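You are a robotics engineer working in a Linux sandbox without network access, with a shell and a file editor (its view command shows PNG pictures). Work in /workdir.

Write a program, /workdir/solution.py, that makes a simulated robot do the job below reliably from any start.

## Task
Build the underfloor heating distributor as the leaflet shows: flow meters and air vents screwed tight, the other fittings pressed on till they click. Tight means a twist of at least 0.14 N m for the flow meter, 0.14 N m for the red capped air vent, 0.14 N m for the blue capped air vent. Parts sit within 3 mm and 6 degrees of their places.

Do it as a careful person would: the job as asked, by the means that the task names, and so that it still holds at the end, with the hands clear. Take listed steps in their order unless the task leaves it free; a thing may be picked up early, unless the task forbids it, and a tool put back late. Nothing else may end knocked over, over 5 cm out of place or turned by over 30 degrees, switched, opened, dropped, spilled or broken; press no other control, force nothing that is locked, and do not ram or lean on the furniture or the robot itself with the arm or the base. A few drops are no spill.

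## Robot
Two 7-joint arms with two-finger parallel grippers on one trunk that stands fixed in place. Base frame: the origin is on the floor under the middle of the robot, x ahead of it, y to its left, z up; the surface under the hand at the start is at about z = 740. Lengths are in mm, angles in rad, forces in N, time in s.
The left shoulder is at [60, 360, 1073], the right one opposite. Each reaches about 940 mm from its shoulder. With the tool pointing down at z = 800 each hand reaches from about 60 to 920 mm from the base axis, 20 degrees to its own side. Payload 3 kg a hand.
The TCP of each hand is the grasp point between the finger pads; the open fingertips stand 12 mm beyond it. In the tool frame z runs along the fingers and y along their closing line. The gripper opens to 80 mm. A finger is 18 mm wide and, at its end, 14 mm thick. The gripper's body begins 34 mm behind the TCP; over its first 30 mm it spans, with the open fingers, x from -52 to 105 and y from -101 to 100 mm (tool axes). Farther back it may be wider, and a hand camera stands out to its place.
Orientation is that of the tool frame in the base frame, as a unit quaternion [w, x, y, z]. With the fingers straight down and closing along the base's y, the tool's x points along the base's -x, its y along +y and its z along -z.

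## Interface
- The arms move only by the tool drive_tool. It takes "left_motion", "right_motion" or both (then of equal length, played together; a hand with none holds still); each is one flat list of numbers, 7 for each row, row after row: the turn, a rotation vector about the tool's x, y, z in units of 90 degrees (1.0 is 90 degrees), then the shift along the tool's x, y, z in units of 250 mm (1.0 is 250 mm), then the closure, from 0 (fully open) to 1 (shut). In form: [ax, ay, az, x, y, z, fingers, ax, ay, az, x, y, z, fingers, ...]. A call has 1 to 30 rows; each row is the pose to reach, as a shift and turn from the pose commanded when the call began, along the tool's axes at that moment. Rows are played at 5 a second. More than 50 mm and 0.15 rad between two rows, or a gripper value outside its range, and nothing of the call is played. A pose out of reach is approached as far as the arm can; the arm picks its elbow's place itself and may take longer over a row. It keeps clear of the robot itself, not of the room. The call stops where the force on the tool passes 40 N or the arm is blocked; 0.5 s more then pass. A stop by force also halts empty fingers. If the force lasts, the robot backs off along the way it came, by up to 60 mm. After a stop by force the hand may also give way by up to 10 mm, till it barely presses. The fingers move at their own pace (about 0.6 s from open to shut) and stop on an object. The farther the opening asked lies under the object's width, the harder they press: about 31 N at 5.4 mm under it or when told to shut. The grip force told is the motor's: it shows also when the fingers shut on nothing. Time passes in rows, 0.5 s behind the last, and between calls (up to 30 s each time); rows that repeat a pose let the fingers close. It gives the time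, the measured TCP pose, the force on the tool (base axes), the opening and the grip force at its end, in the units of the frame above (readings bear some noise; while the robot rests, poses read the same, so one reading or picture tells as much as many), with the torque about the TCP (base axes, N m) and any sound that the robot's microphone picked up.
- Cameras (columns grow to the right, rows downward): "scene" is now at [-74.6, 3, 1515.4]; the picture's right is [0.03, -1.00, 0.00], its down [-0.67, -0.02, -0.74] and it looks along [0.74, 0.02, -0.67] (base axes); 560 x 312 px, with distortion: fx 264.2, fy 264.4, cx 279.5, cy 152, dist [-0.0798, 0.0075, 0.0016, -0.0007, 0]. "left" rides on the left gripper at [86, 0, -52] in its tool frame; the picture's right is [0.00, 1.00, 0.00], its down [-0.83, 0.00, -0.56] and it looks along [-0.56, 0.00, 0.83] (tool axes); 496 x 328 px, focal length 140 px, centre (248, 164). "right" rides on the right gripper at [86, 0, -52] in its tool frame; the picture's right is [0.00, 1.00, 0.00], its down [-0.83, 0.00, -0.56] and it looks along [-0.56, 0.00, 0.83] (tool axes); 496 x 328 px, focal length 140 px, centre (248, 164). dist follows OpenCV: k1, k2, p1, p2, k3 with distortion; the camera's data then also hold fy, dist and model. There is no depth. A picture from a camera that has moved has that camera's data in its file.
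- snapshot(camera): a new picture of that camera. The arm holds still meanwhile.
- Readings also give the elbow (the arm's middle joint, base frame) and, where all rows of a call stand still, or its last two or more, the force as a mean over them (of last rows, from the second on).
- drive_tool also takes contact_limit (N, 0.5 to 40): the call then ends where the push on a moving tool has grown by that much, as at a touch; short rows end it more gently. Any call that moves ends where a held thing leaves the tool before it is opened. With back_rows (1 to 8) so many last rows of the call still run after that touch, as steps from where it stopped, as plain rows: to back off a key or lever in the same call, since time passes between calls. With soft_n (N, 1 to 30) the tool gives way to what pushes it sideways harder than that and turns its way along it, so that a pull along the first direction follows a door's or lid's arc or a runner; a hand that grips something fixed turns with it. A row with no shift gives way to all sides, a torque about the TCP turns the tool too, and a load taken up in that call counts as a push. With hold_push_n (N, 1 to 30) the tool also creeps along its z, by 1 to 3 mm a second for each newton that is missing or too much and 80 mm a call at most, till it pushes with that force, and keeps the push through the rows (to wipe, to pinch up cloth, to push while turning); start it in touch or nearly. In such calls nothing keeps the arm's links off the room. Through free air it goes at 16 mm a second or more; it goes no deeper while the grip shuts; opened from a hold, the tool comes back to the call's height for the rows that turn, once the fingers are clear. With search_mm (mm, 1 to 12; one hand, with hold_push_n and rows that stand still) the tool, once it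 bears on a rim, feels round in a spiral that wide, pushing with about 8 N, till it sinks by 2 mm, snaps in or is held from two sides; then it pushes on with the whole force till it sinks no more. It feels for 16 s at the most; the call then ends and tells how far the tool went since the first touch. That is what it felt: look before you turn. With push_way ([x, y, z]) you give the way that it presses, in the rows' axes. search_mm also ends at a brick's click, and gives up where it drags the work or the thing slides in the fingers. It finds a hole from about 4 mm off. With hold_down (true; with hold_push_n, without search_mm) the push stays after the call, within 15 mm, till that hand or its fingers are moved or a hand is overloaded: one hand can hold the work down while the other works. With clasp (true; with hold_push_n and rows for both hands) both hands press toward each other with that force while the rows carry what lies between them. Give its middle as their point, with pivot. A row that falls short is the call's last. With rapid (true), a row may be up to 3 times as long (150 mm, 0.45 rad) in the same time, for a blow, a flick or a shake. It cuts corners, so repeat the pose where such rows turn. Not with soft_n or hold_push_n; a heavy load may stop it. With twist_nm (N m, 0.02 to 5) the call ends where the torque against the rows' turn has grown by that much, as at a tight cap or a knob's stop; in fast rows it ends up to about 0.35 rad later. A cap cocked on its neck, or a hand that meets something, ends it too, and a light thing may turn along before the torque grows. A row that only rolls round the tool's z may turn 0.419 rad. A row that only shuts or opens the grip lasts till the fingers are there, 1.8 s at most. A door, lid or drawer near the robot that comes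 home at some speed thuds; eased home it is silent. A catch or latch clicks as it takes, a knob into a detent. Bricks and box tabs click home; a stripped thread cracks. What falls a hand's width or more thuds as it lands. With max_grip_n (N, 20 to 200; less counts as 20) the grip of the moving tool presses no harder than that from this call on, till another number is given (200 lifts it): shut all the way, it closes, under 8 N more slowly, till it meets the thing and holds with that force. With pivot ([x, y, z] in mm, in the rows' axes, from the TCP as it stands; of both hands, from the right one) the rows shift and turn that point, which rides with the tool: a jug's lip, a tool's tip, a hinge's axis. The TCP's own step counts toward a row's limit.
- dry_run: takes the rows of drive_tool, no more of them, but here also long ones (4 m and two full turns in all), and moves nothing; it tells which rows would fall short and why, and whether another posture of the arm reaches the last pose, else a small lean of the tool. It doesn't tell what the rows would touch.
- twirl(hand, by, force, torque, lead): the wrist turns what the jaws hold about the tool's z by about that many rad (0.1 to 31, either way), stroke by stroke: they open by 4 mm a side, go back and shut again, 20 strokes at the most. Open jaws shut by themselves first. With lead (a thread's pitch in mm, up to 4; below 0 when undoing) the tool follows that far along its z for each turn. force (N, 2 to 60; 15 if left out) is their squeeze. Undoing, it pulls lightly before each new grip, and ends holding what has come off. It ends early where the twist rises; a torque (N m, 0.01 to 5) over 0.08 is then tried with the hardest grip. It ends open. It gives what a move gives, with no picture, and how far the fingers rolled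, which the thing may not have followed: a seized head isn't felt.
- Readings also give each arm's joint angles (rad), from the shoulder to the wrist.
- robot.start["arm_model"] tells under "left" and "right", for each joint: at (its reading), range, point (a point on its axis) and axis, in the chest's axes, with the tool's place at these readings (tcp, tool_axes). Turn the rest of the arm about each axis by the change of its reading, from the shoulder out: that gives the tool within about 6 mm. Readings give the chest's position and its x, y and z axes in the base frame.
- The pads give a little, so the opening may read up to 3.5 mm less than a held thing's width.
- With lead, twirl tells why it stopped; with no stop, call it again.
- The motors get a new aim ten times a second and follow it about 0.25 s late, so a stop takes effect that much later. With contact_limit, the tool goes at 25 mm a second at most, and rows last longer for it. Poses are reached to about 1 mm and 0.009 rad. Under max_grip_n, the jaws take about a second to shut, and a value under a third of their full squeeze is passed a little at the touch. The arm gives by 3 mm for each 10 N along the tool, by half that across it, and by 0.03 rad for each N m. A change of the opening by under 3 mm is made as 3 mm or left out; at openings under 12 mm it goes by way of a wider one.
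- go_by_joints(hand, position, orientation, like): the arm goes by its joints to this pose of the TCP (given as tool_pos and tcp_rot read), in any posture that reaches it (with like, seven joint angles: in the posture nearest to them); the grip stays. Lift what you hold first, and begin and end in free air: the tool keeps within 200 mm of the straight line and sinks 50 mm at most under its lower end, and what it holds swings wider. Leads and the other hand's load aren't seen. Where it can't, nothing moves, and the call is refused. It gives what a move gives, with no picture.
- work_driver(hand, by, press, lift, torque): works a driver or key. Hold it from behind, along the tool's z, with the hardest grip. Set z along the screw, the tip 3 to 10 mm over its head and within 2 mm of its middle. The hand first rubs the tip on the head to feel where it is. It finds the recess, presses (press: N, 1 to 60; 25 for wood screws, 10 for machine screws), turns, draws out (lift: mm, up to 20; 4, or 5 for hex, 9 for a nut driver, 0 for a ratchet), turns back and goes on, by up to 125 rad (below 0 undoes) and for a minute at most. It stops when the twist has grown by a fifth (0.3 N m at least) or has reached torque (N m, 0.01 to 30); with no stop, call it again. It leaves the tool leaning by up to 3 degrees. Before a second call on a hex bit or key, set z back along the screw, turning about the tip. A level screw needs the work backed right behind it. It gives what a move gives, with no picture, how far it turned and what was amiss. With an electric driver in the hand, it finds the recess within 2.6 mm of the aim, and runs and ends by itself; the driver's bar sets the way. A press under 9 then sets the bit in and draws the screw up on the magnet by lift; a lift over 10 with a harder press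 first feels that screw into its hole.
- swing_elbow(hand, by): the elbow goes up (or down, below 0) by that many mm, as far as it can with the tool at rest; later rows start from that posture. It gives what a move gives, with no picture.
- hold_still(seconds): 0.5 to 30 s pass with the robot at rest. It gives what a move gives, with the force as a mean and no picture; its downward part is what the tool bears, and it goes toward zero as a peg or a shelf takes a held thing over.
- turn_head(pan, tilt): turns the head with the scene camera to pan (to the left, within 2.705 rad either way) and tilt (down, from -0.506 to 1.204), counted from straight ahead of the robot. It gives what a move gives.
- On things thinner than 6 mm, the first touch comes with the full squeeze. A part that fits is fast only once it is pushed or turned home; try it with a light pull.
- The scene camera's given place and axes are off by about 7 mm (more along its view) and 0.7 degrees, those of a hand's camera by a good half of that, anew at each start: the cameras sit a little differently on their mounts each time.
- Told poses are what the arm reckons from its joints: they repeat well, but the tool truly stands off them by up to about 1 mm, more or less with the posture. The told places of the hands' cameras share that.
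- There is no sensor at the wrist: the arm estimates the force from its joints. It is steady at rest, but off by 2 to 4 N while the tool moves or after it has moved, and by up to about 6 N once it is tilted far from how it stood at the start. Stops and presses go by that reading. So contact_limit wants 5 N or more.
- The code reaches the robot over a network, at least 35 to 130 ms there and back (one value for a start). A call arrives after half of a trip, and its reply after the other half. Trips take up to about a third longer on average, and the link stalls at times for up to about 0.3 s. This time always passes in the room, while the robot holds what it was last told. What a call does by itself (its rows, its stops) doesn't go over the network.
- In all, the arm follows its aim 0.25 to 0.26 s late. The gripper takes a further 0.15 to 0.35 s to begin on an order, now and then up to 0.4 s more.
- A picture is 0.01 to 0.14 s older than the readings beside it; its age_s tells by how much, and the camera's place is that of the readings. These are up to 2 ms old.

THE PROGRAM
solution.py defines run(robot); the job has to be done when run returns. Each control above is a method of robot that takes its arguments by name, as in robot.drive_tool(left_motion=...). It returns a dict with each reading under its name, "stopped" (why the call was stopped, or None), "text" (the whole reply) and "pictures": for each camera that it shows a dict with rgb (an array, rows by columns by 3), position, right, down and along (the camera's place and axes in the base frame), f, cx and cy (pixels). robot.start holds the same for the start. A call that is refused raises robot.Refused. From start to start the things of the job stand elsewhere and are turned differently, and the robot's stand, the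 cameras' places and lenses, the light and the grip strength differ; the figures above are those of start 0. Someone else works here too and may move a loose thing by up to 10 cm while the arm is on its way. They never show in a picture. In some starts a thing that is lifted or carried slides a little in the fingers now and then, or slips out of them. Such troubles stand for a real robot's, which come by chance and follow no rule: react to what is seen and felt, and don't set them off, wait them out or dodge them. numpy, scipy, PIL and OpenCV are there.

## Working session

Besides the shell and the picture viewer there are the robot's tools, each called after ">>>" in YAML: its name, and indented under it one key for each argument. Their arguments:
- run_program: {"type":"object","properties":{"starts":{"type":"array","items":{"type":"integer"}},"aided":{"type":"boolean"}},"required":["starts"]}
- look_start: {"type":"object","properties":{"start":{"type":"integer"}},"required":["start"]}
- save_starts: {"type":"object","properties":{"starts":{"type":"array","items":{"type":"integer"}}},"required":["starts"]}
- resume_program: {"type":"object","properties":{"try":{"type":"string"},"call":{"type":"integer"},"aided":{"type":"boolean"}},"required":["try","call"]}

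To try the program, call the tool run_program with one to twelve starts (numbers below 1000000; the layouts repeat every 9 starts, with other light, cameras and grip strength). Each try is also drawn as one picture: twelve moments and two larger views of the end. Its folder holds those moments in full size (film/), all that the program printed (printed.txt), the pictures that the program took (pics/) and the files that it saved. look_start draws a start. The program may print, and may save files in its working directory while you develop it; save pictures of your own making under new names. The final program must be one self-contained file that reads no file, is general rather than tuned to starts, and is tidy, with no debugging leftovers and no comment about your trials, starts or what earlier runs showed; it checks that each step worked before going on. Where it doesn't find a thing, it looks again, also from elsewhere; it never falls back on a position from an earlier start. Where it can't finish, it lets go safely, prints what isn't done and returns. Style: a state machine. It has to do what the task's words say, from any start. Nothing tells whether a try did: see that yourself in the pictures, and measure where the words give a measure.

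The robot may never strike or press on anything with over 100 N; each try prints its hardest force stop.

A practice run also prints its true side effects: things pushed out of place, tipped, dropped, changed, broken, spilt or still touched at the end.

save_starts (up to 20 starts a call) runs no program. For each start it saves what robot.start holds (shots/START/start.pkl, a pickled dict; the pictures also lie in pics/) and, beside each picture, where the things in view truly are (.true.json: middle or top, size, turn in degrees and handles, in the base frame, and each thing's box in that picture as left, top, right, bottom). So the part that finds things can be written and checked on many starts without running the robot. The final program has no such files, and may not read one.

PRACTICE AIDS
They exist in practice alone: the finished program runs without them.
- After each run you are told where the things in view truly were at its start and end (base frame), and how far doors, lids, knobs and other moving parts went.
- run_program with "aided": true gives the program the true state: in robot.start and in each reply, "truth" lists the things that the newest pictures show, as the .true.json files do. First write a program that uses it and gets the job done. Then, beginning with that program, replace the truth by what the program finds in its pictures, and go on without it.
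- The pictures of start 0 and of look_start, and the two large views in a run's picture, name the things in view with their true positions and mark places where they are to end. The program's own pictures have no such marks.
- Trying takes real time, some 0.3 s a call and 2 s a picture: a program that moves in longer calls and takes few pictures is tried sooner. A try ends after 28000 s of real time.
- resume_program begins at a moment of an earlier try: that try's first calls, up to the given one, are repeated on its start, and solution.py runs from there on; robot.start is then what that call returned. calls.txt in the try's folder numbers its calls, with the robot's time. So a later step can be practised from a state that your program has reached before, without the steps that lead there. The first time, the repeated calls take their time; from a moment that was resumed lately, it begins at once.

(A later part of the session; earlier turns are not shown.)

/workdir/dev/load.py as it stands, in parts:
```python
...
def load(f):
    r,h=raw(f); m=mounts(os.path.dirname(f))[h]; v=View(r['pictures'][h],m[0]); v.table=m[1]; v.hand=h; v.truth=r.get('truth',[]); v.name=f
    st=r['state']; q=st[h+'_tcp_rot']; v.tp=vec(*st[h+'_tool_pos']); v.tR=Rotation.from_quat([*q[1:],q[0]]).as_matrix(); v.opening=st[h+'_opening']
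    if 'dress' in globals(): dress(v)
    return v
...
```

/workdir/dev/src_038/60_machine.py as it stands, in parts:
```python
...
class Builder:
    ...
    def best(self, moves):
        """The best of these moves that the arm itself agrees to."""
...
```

>>> run_program:
  starts: [47,48,49,50,51,52,53,54,55]
  aided: true

```text
start 47: the program ran to its end; ended at 1434 s after 592 calls; force stops 0; side effects: none; picture: runs/038_start47/film.png
truly, at the start (base frame, mm): red banded manifold bar middle [930.0, 258.0, 778.0], turned -90.0 degrees; blue banded manifold bar middle [930.0, -267.0, 778.0], turned -90.0 degrees; bar clamp middle [560.0, 254.0, 747.0], turned -105.0 degrees; bar clamp middle [564.0, 328.0, 747.0], turned -60.0 degrees; bar clamp middle [689.0, -292.0, 747.0], turned -74.0 degrees; bar clamp middle [631.0, -473.0, 747.0], turned -113.0 degrees; flow meter middle [835.0, 139.0, 769.0], turned -78.0 degrees; flow meter middle [849.0, 243.0, 769.0], turned -121.0 degrees; flow meter middle [848.0, 378.0, 769.0], turned -58.0 degrees; valve actuator middle [828.0, -186.0, 765.0], turned -123.0 degrees; valve actuator middle [738.0, -198.0, 765.0], turned -87.0 degrees; valve actuator middle [858.0, -429.0, 765.0], turned -69.0 degrees; red capped air vent middle [755.0, 197.0, 764.0], turned -126.0 degrees; blue capped air vent middle [650.0, -234.0, 764.0], turned -88.0 degrees; red dial thermometer middle [801.0, 320.0, 751.0], turned -81.0 degrees; blue dial thermometer middle [795.0, -263.0, 751.0], turned -126.0 degrees
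truly, at the end (base frame, mm): red banded manifold bar middle [806.0, -3.0, 820.0], turned -90.0 degrees; blue banded manifold bar middle [710.0, -3.0, 792.0], turned -90.0 degrees; bar clamp middle [806.0, 63.0, 848.0], turned -90.0 degrees; bar clamp middle [710.0, 63.0, 820.0], turned -90.0 degrees; bar clamp middle [710.0, -113.0, 820.0], turned -90.0 degrees; bar clamp middle [806.0, -113.0, 848.0], turned -90.0 degrees; flow meter middle [806.0, -26.0, 870.0], turned -59.0 degrees; flow meter middle [806.0, -74.0, 870.0], turned -120.0 degrees; flow meter middle [806.0, 22.0, 870.0], turned -60.0 degrees; valve actuator middle [710.0, -26.0, 838.0], turned -118.0 degrees; valve actuator middle [710.0, -74.0, 838.0], turned -106.0 degrees; valve actuator middle [710.0, 22.0, 838.0], turned -107.0 degrees; red capped air vent middle [806.0, -156.0, 865.0], turned -119.0 degrees; blue capped air vent middle [710.0, -156.0, 837.0], turned -82.0 degrees; red dial thermometer middle [806.0, 100.0, 851.0], turned -119.0 degrees; blue dial thermometer middle [710.0, 100.0, 823.0], turned -112.0 degrees
The distributor is built.
robot 1434 s, real 1345 s, 592 calls, 127 pictures

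start 48: the program ran to its end; ended at 1452 s after 641 calls; force stops 0; side effects: none; picture: runs/038_start48/film.png
truly, at the start (base frame, mm): red banded manifold bar middle [930.0, 358.0, 778.0], turned -90.0 degrees; blue banded manifold bar middle [930.0, -167.0, 778.0], turned -90.0 degrees; bar clamp middle [603.0, 346.0, 747.0], turned -96.0 degrees; bar clamp middle [620.0, 509.0, 747.0], turned -128.0 degrees; bar clamp middle [670.0, -271.0, 747.0], turned -117.0 degrees; bar clamp middle [586.0, -233.0, 747.0], turned -111.0 degrees; flow meter middle [779.0, 283.0, 769.0], turned -128.0 degrees; flow meter middle [859.0, 424.0, 769.0], turned -93.0 degrees; flow meter middle [857.0, 493.0, 769.0], turned -92.0 degrees; valve actuator middle [824.0, -140.0, 765.0], turned -105.0 degrees; valve actuator middle [764.0, -112.0, 765.0], turned -85.0 degrees; valve actuator middle [833.0, -207.0, 765.0], turned -116.0 degrees; red capped air vent middle [822.0, 215.0, 764.0], turned -112.0 degrees; blue capped air vent middle [692.0, -182.0, 764.0], turned -65.0 degrees; red dial thermometer middle [700.0, 392.0, 751.0], turned -84.0 degrees; blue dial thermometer middle [758.0, -223.0, 751.0], turned -123.0 degrees
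truly, at the end (base frame, mm): red banded manifold bar middle [806.0, 99.0, 820.0], turned -90.0 degrees; blue banded manifold bar middle [710.0, 99.0, 792.0], turned -90.0 degrees; bar clamp middle [710.0, 163.0, 820.0], turned -90.0 degrees; bar clamp middle [806.0, 163.0, 848.0], turned -90.0 degrees; bar clamp middle [806.0, -13.0, 848.0], turned 90.0 degrees; bar clamp middle [710.0, -13.0, 820.0], turned -90.0 degrees; flow meter middle [806.0, 27.0, 870.0], turned -135.0 degrees; flow meter middle [806.0, 75.0, 870.0], turned -94.0 degrees; flow meter middle [806.0, 123.0, 870.0], turned -91.0 degrees; valve actuator middle [710.0, 75.0, 838.0], turned -112.0 degrees; valve actuator middle [710.0, 123.0, 838.0], turned -85.0 degrees; valve actuator middle [710.0, 27.0, 838.0], turned -91.0 degrees; red capped air vent middle [806.0, -55.0, 865.0], turned -78.0 degrees; blue capped air vent middle [710.0, -55.0, 837.0], turned -64.0 degrees; red dial thermometer middle [805.0, 201.0, 851.0], turned -105.0 degrees; blue dial thermometer middle [710.0, 201.0, 823.0], turned -104.0 degrees
CARRY: the actuator slipped out of the fingers
The distributor is built.
robot 1452 s, real 1349 s, 641 calls, 143 pictures

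start 49: the program ran to its end; ended at 1541 s after 676 calls; force stops 0; side effects: none; picture: runs/038_start49/film.png
truly, at the start (base frame, mm): red banded manifold bar middle [930.0, 258.0, 778.0], turned -90.0 degrees; blue banded manifold bar middle [930.0, -267.0, 778.0], turned -90.0 degrees; bar clamp middle [693.0, 241.0, 747.0], turned -122.0 degrees; bar clamp middle [655.0, 434.0, 747.0], turned -52.0 degrees; bar clamp middle [579.0, -348.0, 747.0], turned -97.0 degrees; bar clamp middle [748.0, -493.0, 747.0], turned -92.0 degrees; flow meter middle [774.0, 130.0, 769.0], turned -94.0 degrees; flow meter middle [799.0, 226.0, 769.0], turned -103.0 degrees; flow meter middle [836.0, 350.0, 769.0], turned -71.0 degrees; valve actuator middle [775.0, -258.0, 765.0], turned -103.0 degrees; valve actuator middle [839.0, -257.0, 765.0], turned -92.0 degrees; valve actuator middle [860.0, -363.0, 765.0], turned -75.0 degrees; red capped air vent middle [718.0, 168.0, 764.0], turned -60.0 degrees; blue capped air vent middle [753.0, -177.0, 764.0], turned -114.0 degrees; red dial thermometer middle [705.0, 305.0, 751.0], turned -86.0 degrees; blue dial thermometer middle [698.0, -322.0, 751.0], turned -120.0 degrees
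truly, at the end (base frame, mm): red banded manifold bar middle [806.0, -3.0, 820.0], turned -90.0 degrees; blue banded manifold bar middle [710.0, -2.0, 792.0], turned -90.0 degrees; bar clamp middle [806.0, 63.0, 848.0], turned -90.0 degrees; bar clamp middle [710.0, 63.0, 820.0], turned -90.0 degrees; bar clamp middle [806.0, -113.0, 848.0], turned -90.0 degrees; bar clamp middle [710.0, -113.0, 820.0], turned -90.0 degrees; flow meter middle [806.0, -74.0, 870.0], turned -99.0 degrees; flow meter middle [806.0, -26.0, 870.0], turned -90.0 degrees; flow meter middle [806.0, 22.0, 870.0], turned -74.0 degrees; valve actuator middle [710.0, -74.0, 838.0], turned -106.0 degrees; valve actuator middle [710.0, -26.0, 838.0], turned -85.0 degrees; valve actuator middle [710.0, 22.0, 838.0], turned -114.0 degrees; red capped air vent middle [806.0, -156.0, 865.0], turned -53.0 degrees; blue capped air vent middle [711.0, -156.0, 837.0], turned -137.0 degrees; red dial thermometer middle [805.0, 100.0, 851.0], turned -121.0 degrees; blue dial thermometer middle [709.0, 100.0, 823.0], turned -84.0 degrees
INSERT: the blue bar does not go into its place
The distributor is built.
robot 1541 s, real 1478 s, 676 calls, 133 pictures

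start 50: the program ran to its end; ended at 1432 s after 619 calls; force stops 1, the hardest at 40 N; side effects: none; picture: runs/038_start50/film.png
truly, at the start (base frame, mm): red banded manifold bar middle [930.0, 258.0, 778.0], turned -90.0 degrees; blue banded manifold bar middle [930.0, -267.0, 778.0], turned -90.0 degrees; bar clamp middle [742.0, 324.0, 747.0], turned -109.0 degrees; bar clamp middle [566.0, 419.0, 747.0], turned -61.0 degrees; bar clamp middle [783.0, -399.0, 747.0], turned -89.0 degrees; bar clamp middle [701.0, -395.0, 747.0], turned -80.0 degrees; flow meter middle [790.0, 252.0, 769.0], turned -107.0 degrees; flow meter middle [730.0, 264.0, 769.0], turned -115.0 degrees; flow meter middle [844.0, 387.0, 769.0], turned -98.0 degrees; valve actuator middle [825.0, -209.0, 765.0], turned -83.0 degrees; valve actuator middle [855.0, -295.0, 765.0], turned -77.0 degrees; valve actuator middle [848.0, -357.0, 765.0], turned -98.0 degrees; red capped air vent middle [770.0, 170.0, 764.0], turned -123.0 degrees; blue capped air vent middle [702.0, -276.0, 764.0], turned -104.0 degrees; red dial thermometer middle [824.0, 323.0, 751.0], turned -114.0 degrees; blue dial thermometer middle [639.0, -331.0, 751.0], turned -110.0 degrees
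truly, at the end (base frame, mm): red banded manifold bar middle [806.0, -2.0, 820.0], turned -90.0 degrees; blue banded manifold bar middle [710.0, -2.0, 792.0], turned -90.0 degrees; bar clamp middle [710.0, 63.0, 820.0], turned -90.0 degrees; bar clamp middle [806.0, 63.0, 848.0], turned -90.0 degrees; bar clamp middle [806.0, -113.0, 848.0], turned -90.0 degrees; bar clamp middle [710.0, -113.0, 820.0], turned -90.0 degrees; flow meter middle [806.0, -25.0, 870.0], turned -114.0 degrees; flow meter middle [806.0, -73.0, 870.0], turned -103.0 degrees; flow meter middle [806.0, 23.0, 870.0], turned -100.0 degrees; valve actuator middle [710.0, 22.0, 838.0], turned 134.0 degrees; valve actuator middle [710.0, -26.0, 838.0], turned -83.0 degrees; valve actuator middle [710.0, -74.0, 838.0], turned -68.0 degrees; red capped air vent middle [806.0, -155.0, 865.0], turned -121.0 degrees; blue capped air vent middle [710.0, -156.0, 837.0], turned -95.0 degrees; red dial thermometer middle [806.0, 101.0, 851.0], turned -152.0 degrees; blue dial thermometer middle [710.0, 100.0, 823.0], turned -83.0 degrees
The distributor is built.
robot 1432 s, real 1360 s, 619 calls, 126 pictures

start 51: the program ran to its end; ended at 1630 s after 739 calls; force stops 0; side effects: none; picture: runs/038_start51/film.png
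truly, at the start (base frame, mm): red banded manifold bar middle [930.0, 258.0, 778.0], turned -90.0 degrees; blue banded manifold bar middle [930.0, -267.0, 778.0], turned -90.0 degrees; bar clamp middle [764.0, 291.0, 747.0], turned -62.0 degrees; bar clamp middle [582.0, 432.0, 747.0], turned -127.0 degrees; bar clamp middle [580.0, -295.0, 747.0], turned -69.0 degrees; bar clamp middle [578.0, -406.0, 747.0], turned -124.0 degrees; flow meter middle [767.0, 219.0, 769.0], turned -110.0 degrees; flow meter middle [858.0, 240.0, 769.0], turned -117.0 degrees; flow meter middle [834.0, 345.0, 769.0], turned -95.0 degrees; valve actuator middle [845.0, -200.0, 765.0], turned -102.0 degrees; valve actuator middle [851.0, -265.0, 765.0], turned -65.0 degrees; valve actuator middle [845.0, -428.0, 765.0], turned -97.0 degrees; red capped air vent middle [638.0, 108.0, 764.0], turned -112.0 degrees; blue capped air vent middle [686.0, -231.0, 764.0], turned -82.0 degrees; red dial thermometer middle [683.0, 310.0, 751.0], turned -118.0 degrees; blue dial thermometer middle [801.0, -346.0, 751.0], turned -85.0 degrees
truly, at the end (base frame, mm): red banded manifold bar middle [806.0, -3.0, 820.0], turned -90.0 degrees; blue banded manifold bar middle [710.0, -3.0, 792.0], turned -90.0 degrees; bar clamp middle [710.0, 63.0, 820.0], turned -90.0 degrees; bar clamp middle [806.0, 63.0, 848.0], turned -90.0 degrees; bar clamp middle [806.0, -113.0, 848.0], turned -90.0 degrees; bar clamp middle [710.0, -113.0, 820.0], turned -90.0 degrees; flow meter middle [806.0, -26.0, 870.0], turned -93.0 degrees; flow meter middle [806.0, -74.0, 870.0], turned 10.0 degrees; flow meter middle [806.0, 22.0, 870.0], turned -94.0 degrees; valve actuator middle [710.0, -74.0, 838.0],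 turned -110.0 degrees; valve actuator middle [710.0, -26.0, 838.0], turned 16.0 degrees; valve actuator middle [710.0, 22.0, 838.0], turned -80.0 degrees; red capped air vent middle [806.0, -156.0, 865.0], turned -115.0 degrees; blue capped air vent middle [710.0, -156.0, 837.0], turned -75.0 degrees; red dial thermometer middle [805.0, 100.0, 851.0], turned -153.0 degrees; blue dial thermometer middle [710.0, 100.0, 823.0], turned -62.0 degrees
CARRY: the blue bar slipped out of the fingers
CARRY: the actuator slipped out of the fingers
CARRY: the actuator slipped out of the fingers
The distributor is built.
robot 1630 s, real 1488 s, 739 calls, 181 pictures

start 52: the program ran to its end; ended at 1464 s after 618 calls; force stops 0; side effects: none; picture: runs/038_start52/film.png
truly, at the start (base frame, mm): red banded manifold bar middle [930.0, 258.0, 778.0], turned -90.0 degrees; blue banded manifold bar middle [930.0, -267.0, 778.0], turned -90.0 degrees; bar clamp middle [678.0, 255.0, 747.0], turned -105.0 degrees; bar clamp middle [561.0, 316.0, 747.0], turned -100.0 degrees; bar clamp middle [664.0, -356.0, 747.0], turned -87.0 degrees; bar clamp middle [692.0, -464.0, 747.0], turned -107.0 degrees; flow meter middle [785.0, 197.0, 769.0], turned -87.0 degrees; flow meter middle [839.0, 266.0, 769.0], turned -88.0 degrees; flow meter middle [837.0, 429.0, 769.0], turned -113.0 degrees; valve actuator middle [832.0, -167.0, 765.0], turned -94.0 degrees; valve actuator middle [732.0, -240.0, 765.0], turned -126.0 degrees; valve actuator middle [844.0, -259.0, 765.0], turned -117.0 degrees; red capped air vent middle [726.0, 188.0, 764.0], turned -122.0 degrees; blue capped air vent middle [662.0, -228.0, 764.0], turned -115.0 degrees; red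 dial thermometer middle [781.0, 316.0, 751.0], turned -105.0 degrees; blue dial thermometer middle [777.0, -330.0, 751.0], turned -106.0 degrees
truly, at the end (base frame, mm): red banded manifold bar middle [806.0, -2.0, 820.0], turned -90.0 degrees; blue banded manifold bar middle [710.0, -2.0, 792.0], turned -90.0 degrees; bar clamp middle [806.0, 63.0, 848.0], turned -90.0 degrees; bar clamp middle [710.0, 63.0, 820.0], turned -90.0 degrees; bar clamp middle [806.0, -113.0, 848.0], turned -90.0 degrees; bar clamp middle [710.0, -113.0, 820.0], turned -90.0 degrees; flow meter middle [806.0, -25.0, 870.0], turned -59.0 degrees; flow meter middle [806.0, -73.0, 870.0], turned -79.0 degrees; flow meter middle [806.0, 23.0, 870.0], turned -149.0 degrees; valve actuator middle [710.0, -26.0, 838.0], turned -110.0 degrees; valve actuator middle [710.0, -74.0, 838.0], turned -128.0 degrees; valve actuator middle [710.0, 22.0, 838.0], turned -114.0 degrees; red capped air vent middle [807.0, -155.0, 865.0], turned -113.0 degrees; blue capped air vent middle [710.0, -156.0, 837.0], turned -106.0 degrees; red dial thermometer middle [805.0, 101.0, 851.0], turned -141.0 degrees; blue dial thermometer middle [709.0, 100.0, 823.0], turned -77.0 degrees
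INSERT: the flow meter does not sit in the fingers as it was taken
The distributor is built.
robot 1464 s, real 1360 s, 618 calls, 132 pictures

start 53: the program ran to its end; ended at 1446 s after 607 calls; force stops 1, the hardest at 40 N; side effects: none; picture: runs/038_start53/film.png
truly, at the start (base frame, mm): red banded manifold bar middle [930.0, 258.0, 778.0], turned -90.0 degrees; blue banded manifold bar middle [930.0, -267.0, 778.0], turned -90.0 degrees; bar clamp middle [569.0, 224.0, 747.0], turned -102.0 degrees; bar clamp middle [818.0, 460.0, 747.0], turned -93.0 degrees; bar clamp middle [568.0, -323.0, 747.0], turned -70.0 degrees; bar clamp middle [653.0, -423.0, 747.0], turned -96.0 degrees; flow meter middle [818.0, 161.0, 769.0], turned -94.0 degrees; flow meter middle [835.0, 232.0, 769.0], turned -86.0 degrees; flow meter middle [847.0, 401.0, 769.0], turned -98.0 degrees; valve actuator middle [787.0, -183.0, 765.0], turned -91.0 degrees; valve actuator middle [815.0, -255.0, 765.0], turned -72.0 degrees; valve actuator middle [837.0, -432.0, 765.0], turned -69.0 degrees; red capped air vent middle [734.0, 199.0, 764.0], turned -97.0 degrees; blue capped air vent middle [693.0, -244.0, 764.0], turned -90.0 degrees; red dial thermometer middle [854.0, 288.0, 751.0], turned -61.0 degrees; blue dial thermometer middle [772.0, -330.0, 751.0], turned -102.0 degrees
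truly, at the end (base frame, mm): red banded manifold bar middle [806.0, -2.0, 820.0], turned -90.0 degrees; blue banded manifold bar middle [710.0, -2.0, 792.0], turned -90.0 degrees; bar clamp middle [710.0, 63.0, 820.0], turned -90.0 degrees; bar clamp middle [806.0, 63.0, 848.0], turned -90.0 degrees; bar clamp middle [806.0, -113.0, 848.0], turned -91.0 degrees; bar clamp middle [710.0, -113.0, 820.0], turned -90.0 degrees; flow meter middle [806.0, -73.0, 870.0], turned -89.0 degrees; flow meter middle [806.0, -25.0, 870.0], turned -95.0 degrees; flow meter middle [806.0, 23.0, 870.0], turned -105.0 degrees; valve actuator middle [710.0, -25.0, 838.0], turned -96.0 degrees; valve actuator middle [710.0, -73.0, 838.0], turned -75.0 degrees; valve actuator middle [710.0, 23.0, 838.0], turned -59.0 degrees; red capped air vent middle [806.0, -155.0, 865.0], turned -90.0 degrees; blue capped air vent middle [710.0, -155.0, 837.0], turned -86.0 degrees; red dial thermometer middle [806.0, 101.0, 851.0], turned -105.0 degrees; blue dial thermometer middle [710.0, 101.0, 823.0], turned -73.0 degrees
The distributor is built.
robot 1446 s, real 1373 s, 607 calls, 132 pictures

start 54: the program ran to its end; ended at 1556 s after 680 calls; force stops 0; side effects: none; picture: runs/038_start54/film.png
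truly, at the start (base frame, mm): red banded manifold bar middle [930.0, 259.0, 778.0], turned -90.0 degrees; blue banded manifold bar middle [930.0, -266.0, 778.0], turned -90.0 degrees; bar clamp middle [566.0, 288.0, 747.0], turned -123.0 degrees; bar clamp middle [606.0, 342.0, 747.0], turned -94.0 degrees; bar clamp middle [598.0, -376.0, 747.0], turned -52.0 degrees; bar clamp middle [744.0, -387.0, 747.0], turned -95.0 degrees; flow meter middle [729.0, 215.0, 769.0], turned -76.0 degrees; flow meter middle [835.0, 234.0, 769.0], turned -120.0 degrees; flow meter middle [856.0, 338.0, 769.0], turned -126.0 degrees; valve actuator middle [847.0, -238.0, 765.0], turned -81.0 degrees; valve actuator middle [747.0, -205.0, 765.0], turned -112.0 degrees; valve actuator middle [857.0, -347.0, 765.0], turned -60.0 degrees; red capped air vent middle [764.0, 161.0, 764.0], turned -65.0 degrees; blue capped air vent middle [833.0, -166.0, 764.0], turned -117.0 degrees; red dial thermometer middle [729.0, 292.0, 751.0], turned -97.0 degrees; blue dial thermometer middle [735.0, -289.0, 751.0], turned -63.0 degrees
truly, at the end (base frame, mm): red banded manifold bar middle [806.0, -1.0, 820.0], turned -90.0 degrees; blue banded manifold bar middle [710.0, -2.0, 792.0], turned -90.0 degrees; bar clamp middle [710.0, 63.0, 820.0], turned -90.0 degrees; bar clamp middle [806.0, 63.0, 848.0], turned -90.0 degrees; bar clamp middle [710.0, -113.0, 820.0], turned -90.0 degrees; bar clamp middle [806.0, -113.0, 848.0], turned -90.0 degrees; flow meter middle [806.0, -24.0, 870.0], turned -74.0 degrees; flow meter middle [806.0, -72.0, 870.0], turned -118.0 degrees; flow meter middle [806.0, 24.0, 870.0], turned -117.0 degrees; valve actuator middle [710.0, -26.0, 838.0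], turned -87.0 degrees; valve actuator middle [710.0, -74.0, 838.0], turned -133.0 degrees; valve actuator middle [710.0, 22.0, 838.0], turned -100.0 degrees; red capped air vent middle [806.0, -154.0, 865.0], turned -57.0 degrees; blue capped air vent middle [711.0, -156.0, 837.0], turned 129.0 degrees; red dial thermometer middle [805.0, 102.0, 851.0], turned -134.0 degrees; blue dial thermometer middle [709.0, 100.0, 823.0], turned -38.0 degrees
CARRY: the blue vent slipped out of the fingers
CARRY: the actuator slipped out of the fingers
CARRY: the red bar slipped out of the fingers
INSERT: the left arm falls short
The distributor is built.
robot 1556 s, real 1421 s, 680 calls, 156 pictures

start 55: the program ran to its end; ended at 1444 s after 601 calls; force stops 0; side effects: none; picture: runs/038_start55/film.png
truly, at the start (base frame, mm): red banded manifold bar middle [930.0, 259.0, 778.0], turned -90.0 degrees; blue banded manifold bar middle [930.0, -266.0, 778.0], turned -90.0 degrees; bar clamp middle [681.0, 322.0, 747.0], turned -118.0 degrees; bar clamp middle [687.0, 383.0, 747.0], turned -119.0 degrees; bar clamp middle [598.0, -256.0, 747.0], turned -86.0 degrees; bar clamp middle [596.0, -377.0, 747.0], turned -115.0 degrees; flow meter middle [724.0, 259.0, 769.0], turned -112.0 degrees; flow meter middle [860.0, 299.0, 769.0], turned -88.0 degrees; flow meter middle [841.0, 363.0, 769.0], turned -109.0 degrees; valve actuator middle [754.0, -201.0, 765.0], turned -108.0 degrees; valve actuator middle [839.0, -314.0, 765.0], turned -112.0 degrees; valve actuator middle [844.0, -381.0, 765.0], turned -66.0 degrees; red capped air vent middle [841.0, 179.0, 764.0], turned -54.0 degrees; blue capped air vent middle [676.0, -242.0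, 764.0], turned -112.0 degrees; red dial thermometer middle [759.0, 330.0, 751.0], turned -90.0 degrees; blue dial thermometer middle [664.0, -300.0, 751.0], turned -83.0 degrees
truly, at the end (base frame, mm): red banded manifold bar middle [806.0, -1.0, 820.0], turned -90.0 degrees; blue banded manifold bar middle [710.0, -1.0, 792.0], turned -90.0 degrees; bar clamp middle [806.0, 63.0, 848.0], turned -90.0 degrees; bar clamp middle [710.0, 63.0, 820.0], turned -90.0 degrees; bar clamp middle [710.0, -113.0, 820.0], turned -90.0 degrees; bar clamp middle [806.0, -113.0, 848.0], turned -90.0 degrees; flow meter middle [806.0, -24.0, 870.0], turned -116.0 degrees; flow meter middle [806.0, -72.0, 870.0], turned -76.0 degrees; flow meter middle [806.0, 24.0, 870.0], turned -103.0 degrees; valve actuator middle [710.0, 24.0, 838.0], turned 111.0 degrees; valve actuator middle [710.0, -24.0, 838.0], turned -116.0 degrees; valve actuator middle [710.0, -72.0, 838.0], turned -36.0 degrees; red capped air vent middle [806.0, -154.0, 865.0], turned -53.0 degrees; blue capped air vent middle [711.0, -154.0, 837.0], turned -109.0 degrees; red dial thermometer middle [806.0, 102.0, 851.0], turned -129.0 degrees; blue dial thermometer middle [709.0, 102.0, 823.0], turned -60.0 degrees
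The distributor is built.
robot 1444 s, real 1324 s, 601 calls, 126 pictures
```

```bash
cd /workdir/dev; cat lg.py; for s in 47 48 49 50 51 52 53 54 55; do echo "== $s"; grep -E "CHECK +look" ../runs/038_start$s/log.txt | sed -E 's/.*look [0-9]+//' | grep -oE "[a-z ]+ \[[^]]*\] z[0-9.]+ tilt [0-9.]+" | awk '{t=$NF; if (t>1.5) print}' ; done
```

```text
import sys,re
# lg.py run from_line to_line [drop-regex]
L=open('/workdir/runs/%s/log.txt'%sys.argv[1]).read().split('\n'); a,b=int(sys.argv[2]),int(sys.argv[3]); drop=sys.argv[4] if len(sys.argv)>4 else 'XXXX'
prev=None; out=[]
for l in L[a-1:b]:
    if '->' in l or 'every row is in' in l or re.search(drop,l): continue
    l=re.sub(r"stopped in row (\d+) \(\w+ hand\): the ",r"@\1 ",l); l=l.replace('force on the tool changed by as much as was asked','touch').replace('torque grew by the amount asked','twist').replace("'contact_limit': ",'cl').replace("'max_grip_n': ",'g').replace("'twist_nm': ",'tw')
    l=re.sub(r' +',' ',l); l=re.sub(r'^ ?[\d.]+ ','',l); l=l.replace('[ ','[').replace(' ]',']')
    if ' fit ' in l and out and ' fit ' in out[-1] and l.split()[1] in('INSERT','CARRY') and out[-1].split()[1]==l.split()[1]: out[-1]=l[:200]; continue
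    out.append(l[:200])
print('\n'.join(out))
== 47
== 48
== 49
== 50
== 51
== 52
== 53
== 54
== 55
```

View /workdir/runs/038_start54/film.png

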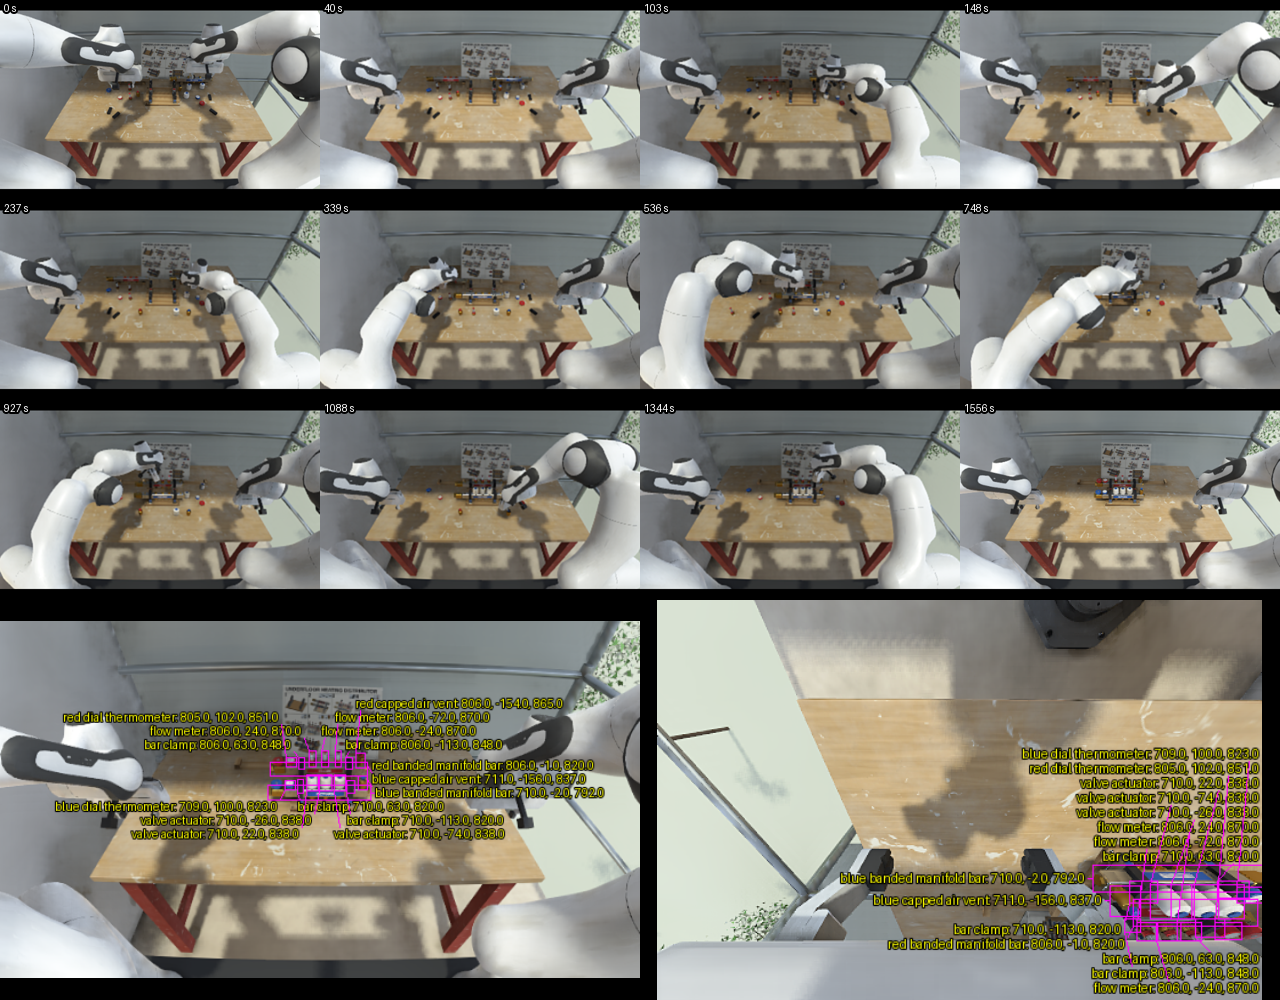

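```bash
cd /workdir/dev; cat > t50.py <<'E'
import glob,pickle,sys
for d in sorted(glob.glob('/workdir/runs/%s_start*'%sys.argv[1])):
    fs=sorted(glob.glob(d+'/[0-9][0-9][0-9]_*.pk')); best={}
    t=pickle.load(open(fs[-1],'rb'))['truth']+pickle.load(open(fs[-4],'rb'))['truth']
    for x in t[::-1]: best[(x['name'],round(x['centre'][0]/20),round(x['centre'][1]/20))]=x
    print(d[-11:],len(best),[(x['name'][:12],x['tilt']) for x in best.values() if x['tilt']>0.9])
E
python3 t50.py 038; grep -n "TROUBLE" ../runs/038_start{49,51,52,54}/log.txt
```

```text
038_start47 16 []
038_start48 16 []
038_start49 17 [('blue dial th', 2)]
038_start50 17 []
038_start51 16 []
038_start52 16 []
038_start53 16 []
038_start54 16 []
038_start55 16 []
../runs/038_start49/log.txt:221:  251.8 c132 INSERT   TROUBLE
../runs/038_start51/log.txt:107:  154.3 c77 CARRY    TROUBLE
../runs/038_start51/log.txt:721:  943.4 c438 CARRY    TROUBLE
../runs/038_start51/log.txt:759:  974.9 c458 CARRY    TROUBLE
../runs/038_start52/log.txt:521:  730.3 c320 INSERT   TROUBLE
../runs/038_start54/log.txt:58:  105.7 c49 CARRY    TROUBLE
../runs/038_start54/log.txt:141:  190.7 c95 CARRY    TROUBLE
../runs/038_start54/log.txt:263:  307.7 c158 CARRY    TROUBLE
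../runs/038_start54/log.txt:312:  349.0 c181 INSERT   TROUBLE
```

```bash
cd /workdir/dev; python3 lg.py 038_start51 92 175 ' fit '; echo ======; python3 lg.py 038_start54 248 350 ' fit '
```

```text
c69 AIM look 28 blue banded ma [930.0, -267.0] z748.0 tilt 0 yaw -90.0
c70 PICK drive r 13 [891.4 -269.7 844.6] [-87.9 -3.8 29.9] o 60.5 F [-0.6, 2.3, 1.2] Tz -0.22 
c71 PICK look 29 blue banded ma [930.0, -267.0] z748.0 tilt 0 yaw -90.0
c72 PICK drive r 8 {cl8.0} [927.1 -265.9 781.8] [-87.9 -3.3 30.2] o 60.5 F [-1.5, 1.6, 2.4] Tz -0.1 
c73 PICK look 30 blue banded ma [930.0, -267.0] z748.0 tilt 0 yaw -90.0
c74 PICK drive r 2 {g200} [927.4 -265.5 782.7] [-87.9 -3.3 30.2] o 43.2 F [-0.4, 1.3, 3.8] Tz 0.01 
c75 PICK drive r 6 [927. -265.9 783.8] [-82.8 -12.5 30.7] o 32.1 F [-1.2, 2.2, 4.6] Tz 0.29 
c76 PICK drive r 1 [924.5 -266.3 784.9] [-82.1 -13.4 31.2] o 32.1 F [1.7, 3.0, 1.1] Tz 0.22 
c76 PICK hold [-28.4 0. 6.] planned [-28.3 -5.4 7.4]
c77 CARRY drive r 21 [876.7 -287.1 886.2] [-82.8 -14.9 30.4] o 0.0 F [0.2, 1.8, 1.7] Tz -0.05 ['@7 held thing left the tool']
c77 CARRY TROUBLE
c78 RECOVER drive r 2 [877. -286.7 886.2] [-82.7 -14.9 30.4] o 46.4 F [-0.5, 2.6, 3.1] Tz -0.12 
c79 RECOVER drive r 4 [877. -286.8 886.2] [-82.7 -14.9 30.4] o 46.4 F [-0.5, 2.6, 3.1] Tz -0.1 
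c80 FIND drive r 26 [779. -399.2 909.7] [54.8 5.3 -0.] o 79.9 F [-1.8, -0.6, 2.4] Tz 0.13 
c81 FIND look 31 blue banded ma [867.0, -286.0] z740.0 tilt 90 yaw -99.0
c82 FIND drive r 12 [730.1 -289.3 909.8] [0. 5.2 -0.1] o 79.9 F [-1.8, 0.3, -0.2] Tz 0.17 
c83 FIND look 32 blue banded ma [867.0, -286.0] z740.0 tilt 90 yaw -99.0
c84 FIND drive r 10 [769.6 -179.5 908.9] [-44.8 -0.3 -0.4] o 79.9 F [-2.1, 1.8, -0.5] Tz 0.13 
c85 FIND look 33 blue banded ma [867.0, -286.0] z740.0 tilt 90 yaw -99.0
c86 PLAN dry_run right hand would fall short: row 6, 7 (row 6: joint 5 at its end (1 is at the shoulder); short by 54.0 mm and 1.449 rad; another posture of the arm reaches the last pose)
c87 PLAN dry_run right hand would fall short: row 6, 7 (row 6: joint 5 at its end (1 is at the shoulder); short by 47.0 mm and 1.292 rad; another posture of the arm reaches the last pose)
c88 PLAN dry_run right hand would fall short: row 6, 7 (row 6: joint 5 at its end (1 is at the shoulder); short by 51.0 mm and 1.396 rad; another posture of the arm reaches the last pose)
c89 PLAN dry_run right hand would fall short: row 6, 7 (row 6: joint 5 at its end (1 is at the shoulder); short by 60.0 mm and 1.553 rad; another posture of the arm reaches the last pose)
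c90 PLAN dry_run right hand would fall short: row 6, 7 (row 6: joint 2, 5 at its end (1 is at the shoulder); short by 39.0 mm and 1.012 rad; another posture of the arm reaches the last pose)
c91 PLAN dry_run right hand would fall short: row 6, 7 (row 6: joint 5 at its end (1 is at the shoulder); short by 56.0 mm and 1.431 rad; another posture of the arm reaches the last pose)
c92 PLAN dry_run right hand would fall short: row 6, 7 (row 6: joint 2, 5 at its end (1 is at the shoulder); short by 64.0 mm and 1.466 rad; another posture of the arm reaches the last pose)
c93 PLAN dry_run right hand would fall short: row 7 (row 7: joint 5, 7 at its end (1 is at the shoulder); short by 93.0 mm and 0.017 rad; another posture of the arm reaches the last pose)
c94 PLAN dry_run right hand would fall short: row 6, 7 (row 6: joint 2, 5 at its end (1 is at the shoulder); short by 50.0 mm and 1.169 rad; another posture of the arm reaches the last pose)
c95 PLAN dry_run right hand would fall short: row 6, 7 (row 6: joint 2, 5 at its end (1 is at the shoulder); short by 65.0 mm and 1.361 rad; another posture of the arm reaches the last pose)
c96 PLAN dry_run right hand would fall short: row 6, 7 (row 6: joint 5, 6 at its end (1 is at the shoulder); short by 4.0 mm and 0.052 rad; another posture of the arm reaches the last pose)
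c97 PLAN dry_run right hand would fall short: row 6, 7 (row 6: joint 5, 6 at its end (1 is at the shoulder); short by 5.0 mm and 0.105 rad; another posture of the arm reaches the last pose)
c98 PLAN dry_run right hand would fall short: row 6, 7 (row 6: joint 2, 5 at its end (1 is at the shoulder); short by 57.0 mm and 1.134 rad; another posture of the arm reaches the last pose)
c99 PLAN dry_run right hand would fall short: row 6, 7 (row 6: joint 5, 6 at its end (1 is at the shoulder); short by 13.0 mm and 0.244 rad; another posture of the arm reaches the last pose)
c100 PLAN dry_run right hand would fall short: row 6, 7 (row 6: joint 5, 6 at its end (1 is at the shoulder); short by 14.0 mm and 0.262 rad; another posture of the arm reaches the last pose)
c101 PLAN MOVE right blue bar [874.9 -311.8 759.7] tilt 90.0 yaw -98.6 pick [832. -281. 763.2][-8.6 10. 0.] place [504.4 34.8 805.3][-15. -76. 0.] ASIDE score 5.2 joints [0.229, 0.75, 0.028, 1.374, -0
c102 PICK drive r 12 [825.5 -326.5 825.1] [-8.6 9.9 0.1] o 79.9 F [-2.1, 1.2, 1.6] Tz 0.03 
c103 PICK look 34 blue banded ma [867.0, -286.0] z740.0 tilt 90 yaw -99.0
c104 PICK drive r 5 [832.1 -280.2 825.8] [-8.8 10.4 -0.] o 79.9 F [-3.0, 1.7, 1.9] Tz -0.01 
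c105 PICK look 35 blue banded ma [867.0, -286.0] z740.0 tilt 90 yaw -99.0
c106 PICK drive r 8 {cl8.0} [831.7 -280.8 762.8] [-8.2 9.8 -0.1] o 79.9 F [-0.3, 0.3, 0.9] Tz 0.04 
c107 PICK look 36 blue banded ma [867.0, -286.0] z740.0 tilt 90 yaw -99.0
c108 PICK drive r 6 {cl8.0} [835.9 -281.6 762.3] [-8.3 9.8 -0.1] o 79.9 F [-1.9, 0.7, 1.6] Tz 0.09 
c109 PICK drive r 2 {g200} [835.9 -281.6 762.4] [-8.4 9.8 0.] o 68.6 F [-0.1, 0.6, 1.6] Tz 0.06 
c109 PICK hold [-42.1 -24. 10.] planned [-45.6 -24. 11.5]
c110 CARRY drive r 26 [504.6 35.2 851.1] [-14.8 -75.9 0.2] o 68.6 F [0.9, -0.8, -3.4] Tz 0.12 
c111 LAY look 37 blue banded ma [505.0, 35.0] z789.0 tilt 4 yaw -105.0
======
c150 PICK drive l 12 [891. 271.8 849.4] [84.4 -8.1 -32.5] o 62.8 F [-0.7, -1.4, -1.4] Tz 0.48 
c151 PICK look 54 red banded man [930.0, 259.0] z748.0 tilt 0 yaw -90.0
c152 PICK drive l 9 {cl8.0} [926.2 259.2 781.3] [85. -8.6 -32.4] o 62.8 F [-0.6, -2.4, -0.4] Tz 0.4 
c153 PICK look 55 red banded man [930.0, 259.0] z748.0 tilt 0 yaw -90.0
c154 PICK drive l 2 {g200} [927. 258.8 782.7] [84.9 -8.6 -32.8] o 44.1 F [-2.1, -1.8, 3.0] Tz 0.16 
c155 PICK drive l 6 [926.6 259.4 784.5] [77.5 -18.5 -33.6] o 42.1 F [-1.0, -2.1, 4.7] Tz 0.14 
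c156 PICK drive l 6 [927.7 260.3 788.9] [78.8 -15.9 -33.7] o 32.0 F [-3.9, -3.0, 11.4] Tz 0.57 
c157 PICK drive l 1 [925.6 261. 791.8] [77.2 -18.3 -34.4] o 32.0 F [-0.2, -0.5, 8.6] Tz 0.29 
c157 PICK hold [17.2 0. 25.6] planned [17.5 5.9 22.9]
c158 CARRY drive l 19 [880.8 296.8 850.6] [77.1 -21.3 -34.5] o 0.0 F [-0.8, -2.2, -1.1] Tz 0.42 ['@5 held thing left the tool']
c158 CARRY TROUBLE
c159 RECOVER drive l 2 [880.8 296.4 851.] [77.1 -21.3 -34.5] o 45.6 F [-0.9, -0.9, -0.4] Tz 0.21 
c160 RECOVER drive l 4 [880.8 296.4 851.] [77.1 -21.3 -34.5] o 45.6 F [-0.9, -0.8, -0.4] Tz 0.23 
c161 FIND drive l 26 [779.6 404.9 909.6] [-55.1 5. -0.2] o 80.0 F [-0.9, 0.0, -0.4] Tz 0.14 
c162 FIND look 56 red banded man [918.0, 268.0] z748.0 tilt 0 yaw -95.0
c163 FIND drive l 12 [731. 293.9 908.7] [-0. 5. 0.1] o 80.0 F [-0.4, -0.5, -1.5] Tz 0.08 
c164 FIND look 57 red banded man [918.0, 268.0] z748.0 tilt 0 yaw -95.0
c165 FIND drive l 10 [769.2 184.7 909.3] [45.2 -0.1 0.] o 80.0 F [-1.8, -1.1, -0.4] Tz 0.13 
c166 FIND look 58 red banded man [918.0, 268.0] z748.0 tilt 0 yaw -95.0
c167 PLAN MOVE left red bar [915.6 245. 765.6] tilt 0.0 yaw -5.5 pick [915.2 270.1 781.1][77.4 -14.3 -26.9] place [806.1 0.9 826.9][90. -16. 0.] slot score -5.0 joints [0.466, 0.763, -0.3, 1.389, 0.24
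c168 AIM drive l 13 [761.7 0.5 852.1] [89.9 -15.8 -0.] o 59.7 F [0.0, -1.1, 0.4] Tz 0.08 
c169 AIM look 59 red banded man [918.0, 268.0] z748.0 tilt 0 yaw -95.0
c170 AIM drive l 5 [805.6 1.7 837.1] [89.8 -16.3 -0.] o 59.7 F [-0.6, -0.7, -0.3] Tz 0.13 
c171 AIM look 60 red banded man [918.0, 268.0] z748.0 tilt 0 yaw -95.0
c172 PICK drive l 12 [884.5 277.2 845.3] [82.9 -3.3 -26.3] o 62.8 F [-1.0, -1.5, -0.9] Tz 0.31 
c173 PICK look 61 red banded man [918.0, 268.0] z748.0 tilt 0 yaw -95.0
c174 PICK drive l 8 {cl8.0} [914.3 268.4 781.] [83. -3.9 -25.8] o 62.8 F [-0.8, -1.7, -0.5] Tz 0.33 
c175 PICK look 62 red banded man [918.0, 268.0] z748.0 tilt 0 yaw -95.0
c176 PICK drive l 2 {g200} [914.8 268.3 780.1] [83. -3.8 -25.7] o 32.0 F [-0.7, -1.3, -6.6] Tz 0.17 
c177 PICK drive l 6 [915.5 269. 784.6] [78.3 -12.9 -26.9] o 32.0 F [-2.6, -1.9, 1.9] Tz 0.46 
c178 PICK drive l 1 [913.4 269.6 786.6] [76.9 -14.3 -27.2] o 32.0 F [1.8, -1.3, 0.9] Tz 0.03 
c178 PICK hold [19.6 -0. 20.] planned [19.7 4.3 21.5]
c179 CARRY drive l 19 [805.2 2.9 910.1] [90.1 -17.5 0.4] o 32.0 F [-0.6, -0.8, -6.1] Tz 0.09 
c180 CARRY look 63 red banded man [805.0, 3.0] z867.0 tilt 5 yaw -90.0
c181 INSERT drive l 28 {cl8.0} [804.2 0.6 903.2] [90.7 -12.8 -0.2] o 32.0 F [0.3, 0.1, -5.8] Tz 0.24 ['left hand out of reach, approached as far as the arm can: row 3 (row 3: the arm is stretched; sho
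c181 INSERT rise 83.8 off [-1.2 1.7] tries 14
c181 INSERT TROUBLE
c182 RECOVER drive l 1 [803.5 0.1 905.2] [90.7 -12.7 -0.1] o 32.0 F [-0.1, -0.6, -6.2] Tz 0.17 
c183 RECOVER drive l 16 [912.5 269.9 845.4] [77.1 -14.3 -27.1] o 32.0 F [-0.5, -1.5, -7.5] Tz 0.24 
c184 RECOVER drive l 11 {cl8.0} [913.8 269.3 786.5] [77.1 -14.2 -27.1] o 32.0 F [-1.3, -1.6, -7.3] Tz 0.38 ['@11 touch']
c185 RECOVER drive l 2 [913.9 269.3 786.7] [77.1 -14.2 -27.1] o 62.0 F [-0.7, -1.4, -1.1] Tz 0.3 
c186 RECOVER drive l 5 [914. 269.6 844.3] [77.1 -14.2 -27.1] o 62.0 F [0.3, -2.5, -1.3] Tz 0.28 
c187 RECOVER look 64 red banded man [914.0, 268.0] z741.0 tilt 2 yaw -104.0
c188 PLAN MOVE left flow meter [855.4 338.9 739.6] tilt 0.0 yaw 149.8 pick [854.5 339.1 781.][-15.2 15. -0.] place [582. 455. 781.][-15. 15. 0.] ASIDE score 9.4 joints [0.096, 1.164, -0.037, 0.941, 0.
c189 PICK drive l 18 [854.3 339.4 825.4] [-15.5 15. -0.] o 28.9 F [-0.6, -1.3, -1.1] Tz 0.28 
c190 PICK look 65 flow meter [856.0, 338.0] z740.0 tilt 0 yaw -126.0
c191 PICK drive l 6 {cl8.0} [856.2 338. 781.1] [-15.4 15. -0.1] o 28.9 F [-0.4, -0.5, -0.5] Tz 0.28 
c192 PICK look 66 flow meter [856.0, 338.0] z740.0 tilt 0 yaw -126.0
c193 PICK drive l 2 {g200} [856.2 338. 781.] [-14.9 15. -0.1] o 14.0 F [-1.1, -0.7, -0.4] Tz 0.21 
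c193 PICK hold [11.3 -0. 39.8] planned [9.8 0. 40.2]
c194 CARRY drive l 15 [582.6 455.5 790.1] [-15. 15.2 0.] o 14.0 F [-0.9, -0.9, -0.9] Tz 0.21 
c195 LAY drive l 8 {cl8.0} [581.7 455.5 780.7] [-15. 15.2 0.] o 14.0 F [-0.7, -1.8, 1.2] Tz 0.21 
c196 LAY drive l 2 [581.4 455.3 779.3] [-15.5 15.2 -0.] o 28.1 F [-0.1, -1.5, -0.7] Tz 0.22 
c197 LAY drive l 5 [581.6 455.4 829.2] [-15.5 15.2 -0.] o 28.1 F [0.1, -1.1, -0.9] Tz 0.21 
c198 LAY look 67 flow meter [582.0, 455.0] z740.0 tilt 0 yaw -126.0
c199 PLAN MOVE left red bar [904.5 246.2 765.6] tilt 0.0 yaw -17.4 pick [909.3 270.7 781.2][60.5 -18.5 -34.] place [806.1 1.2 826.8][90. -22. -0.] slot score -3.7 joints [-0.503, 0.367, 0.307, 2.435, 
c200 AIM drive l 21 [763.1 1.6 850.6] [90.2 -21.6 0.1] o 60.1 F [-1.2, -0.3, 0.0] Tz 0.09 
c201 AIM look 68 red banded man [914.0, 268.0] z741.0 tilt 2 yaw -104.0
c202 AIM drive l 5 [806. 1.4 844.8] [90. -22.1 0.1] o 60.1 F [-0.9, -1.3, 0.6] Tz 0.08 
c203 AIM look 69 red banded man [914.0, 268.0] z741.0 tilt 2 yaw -104.0
```

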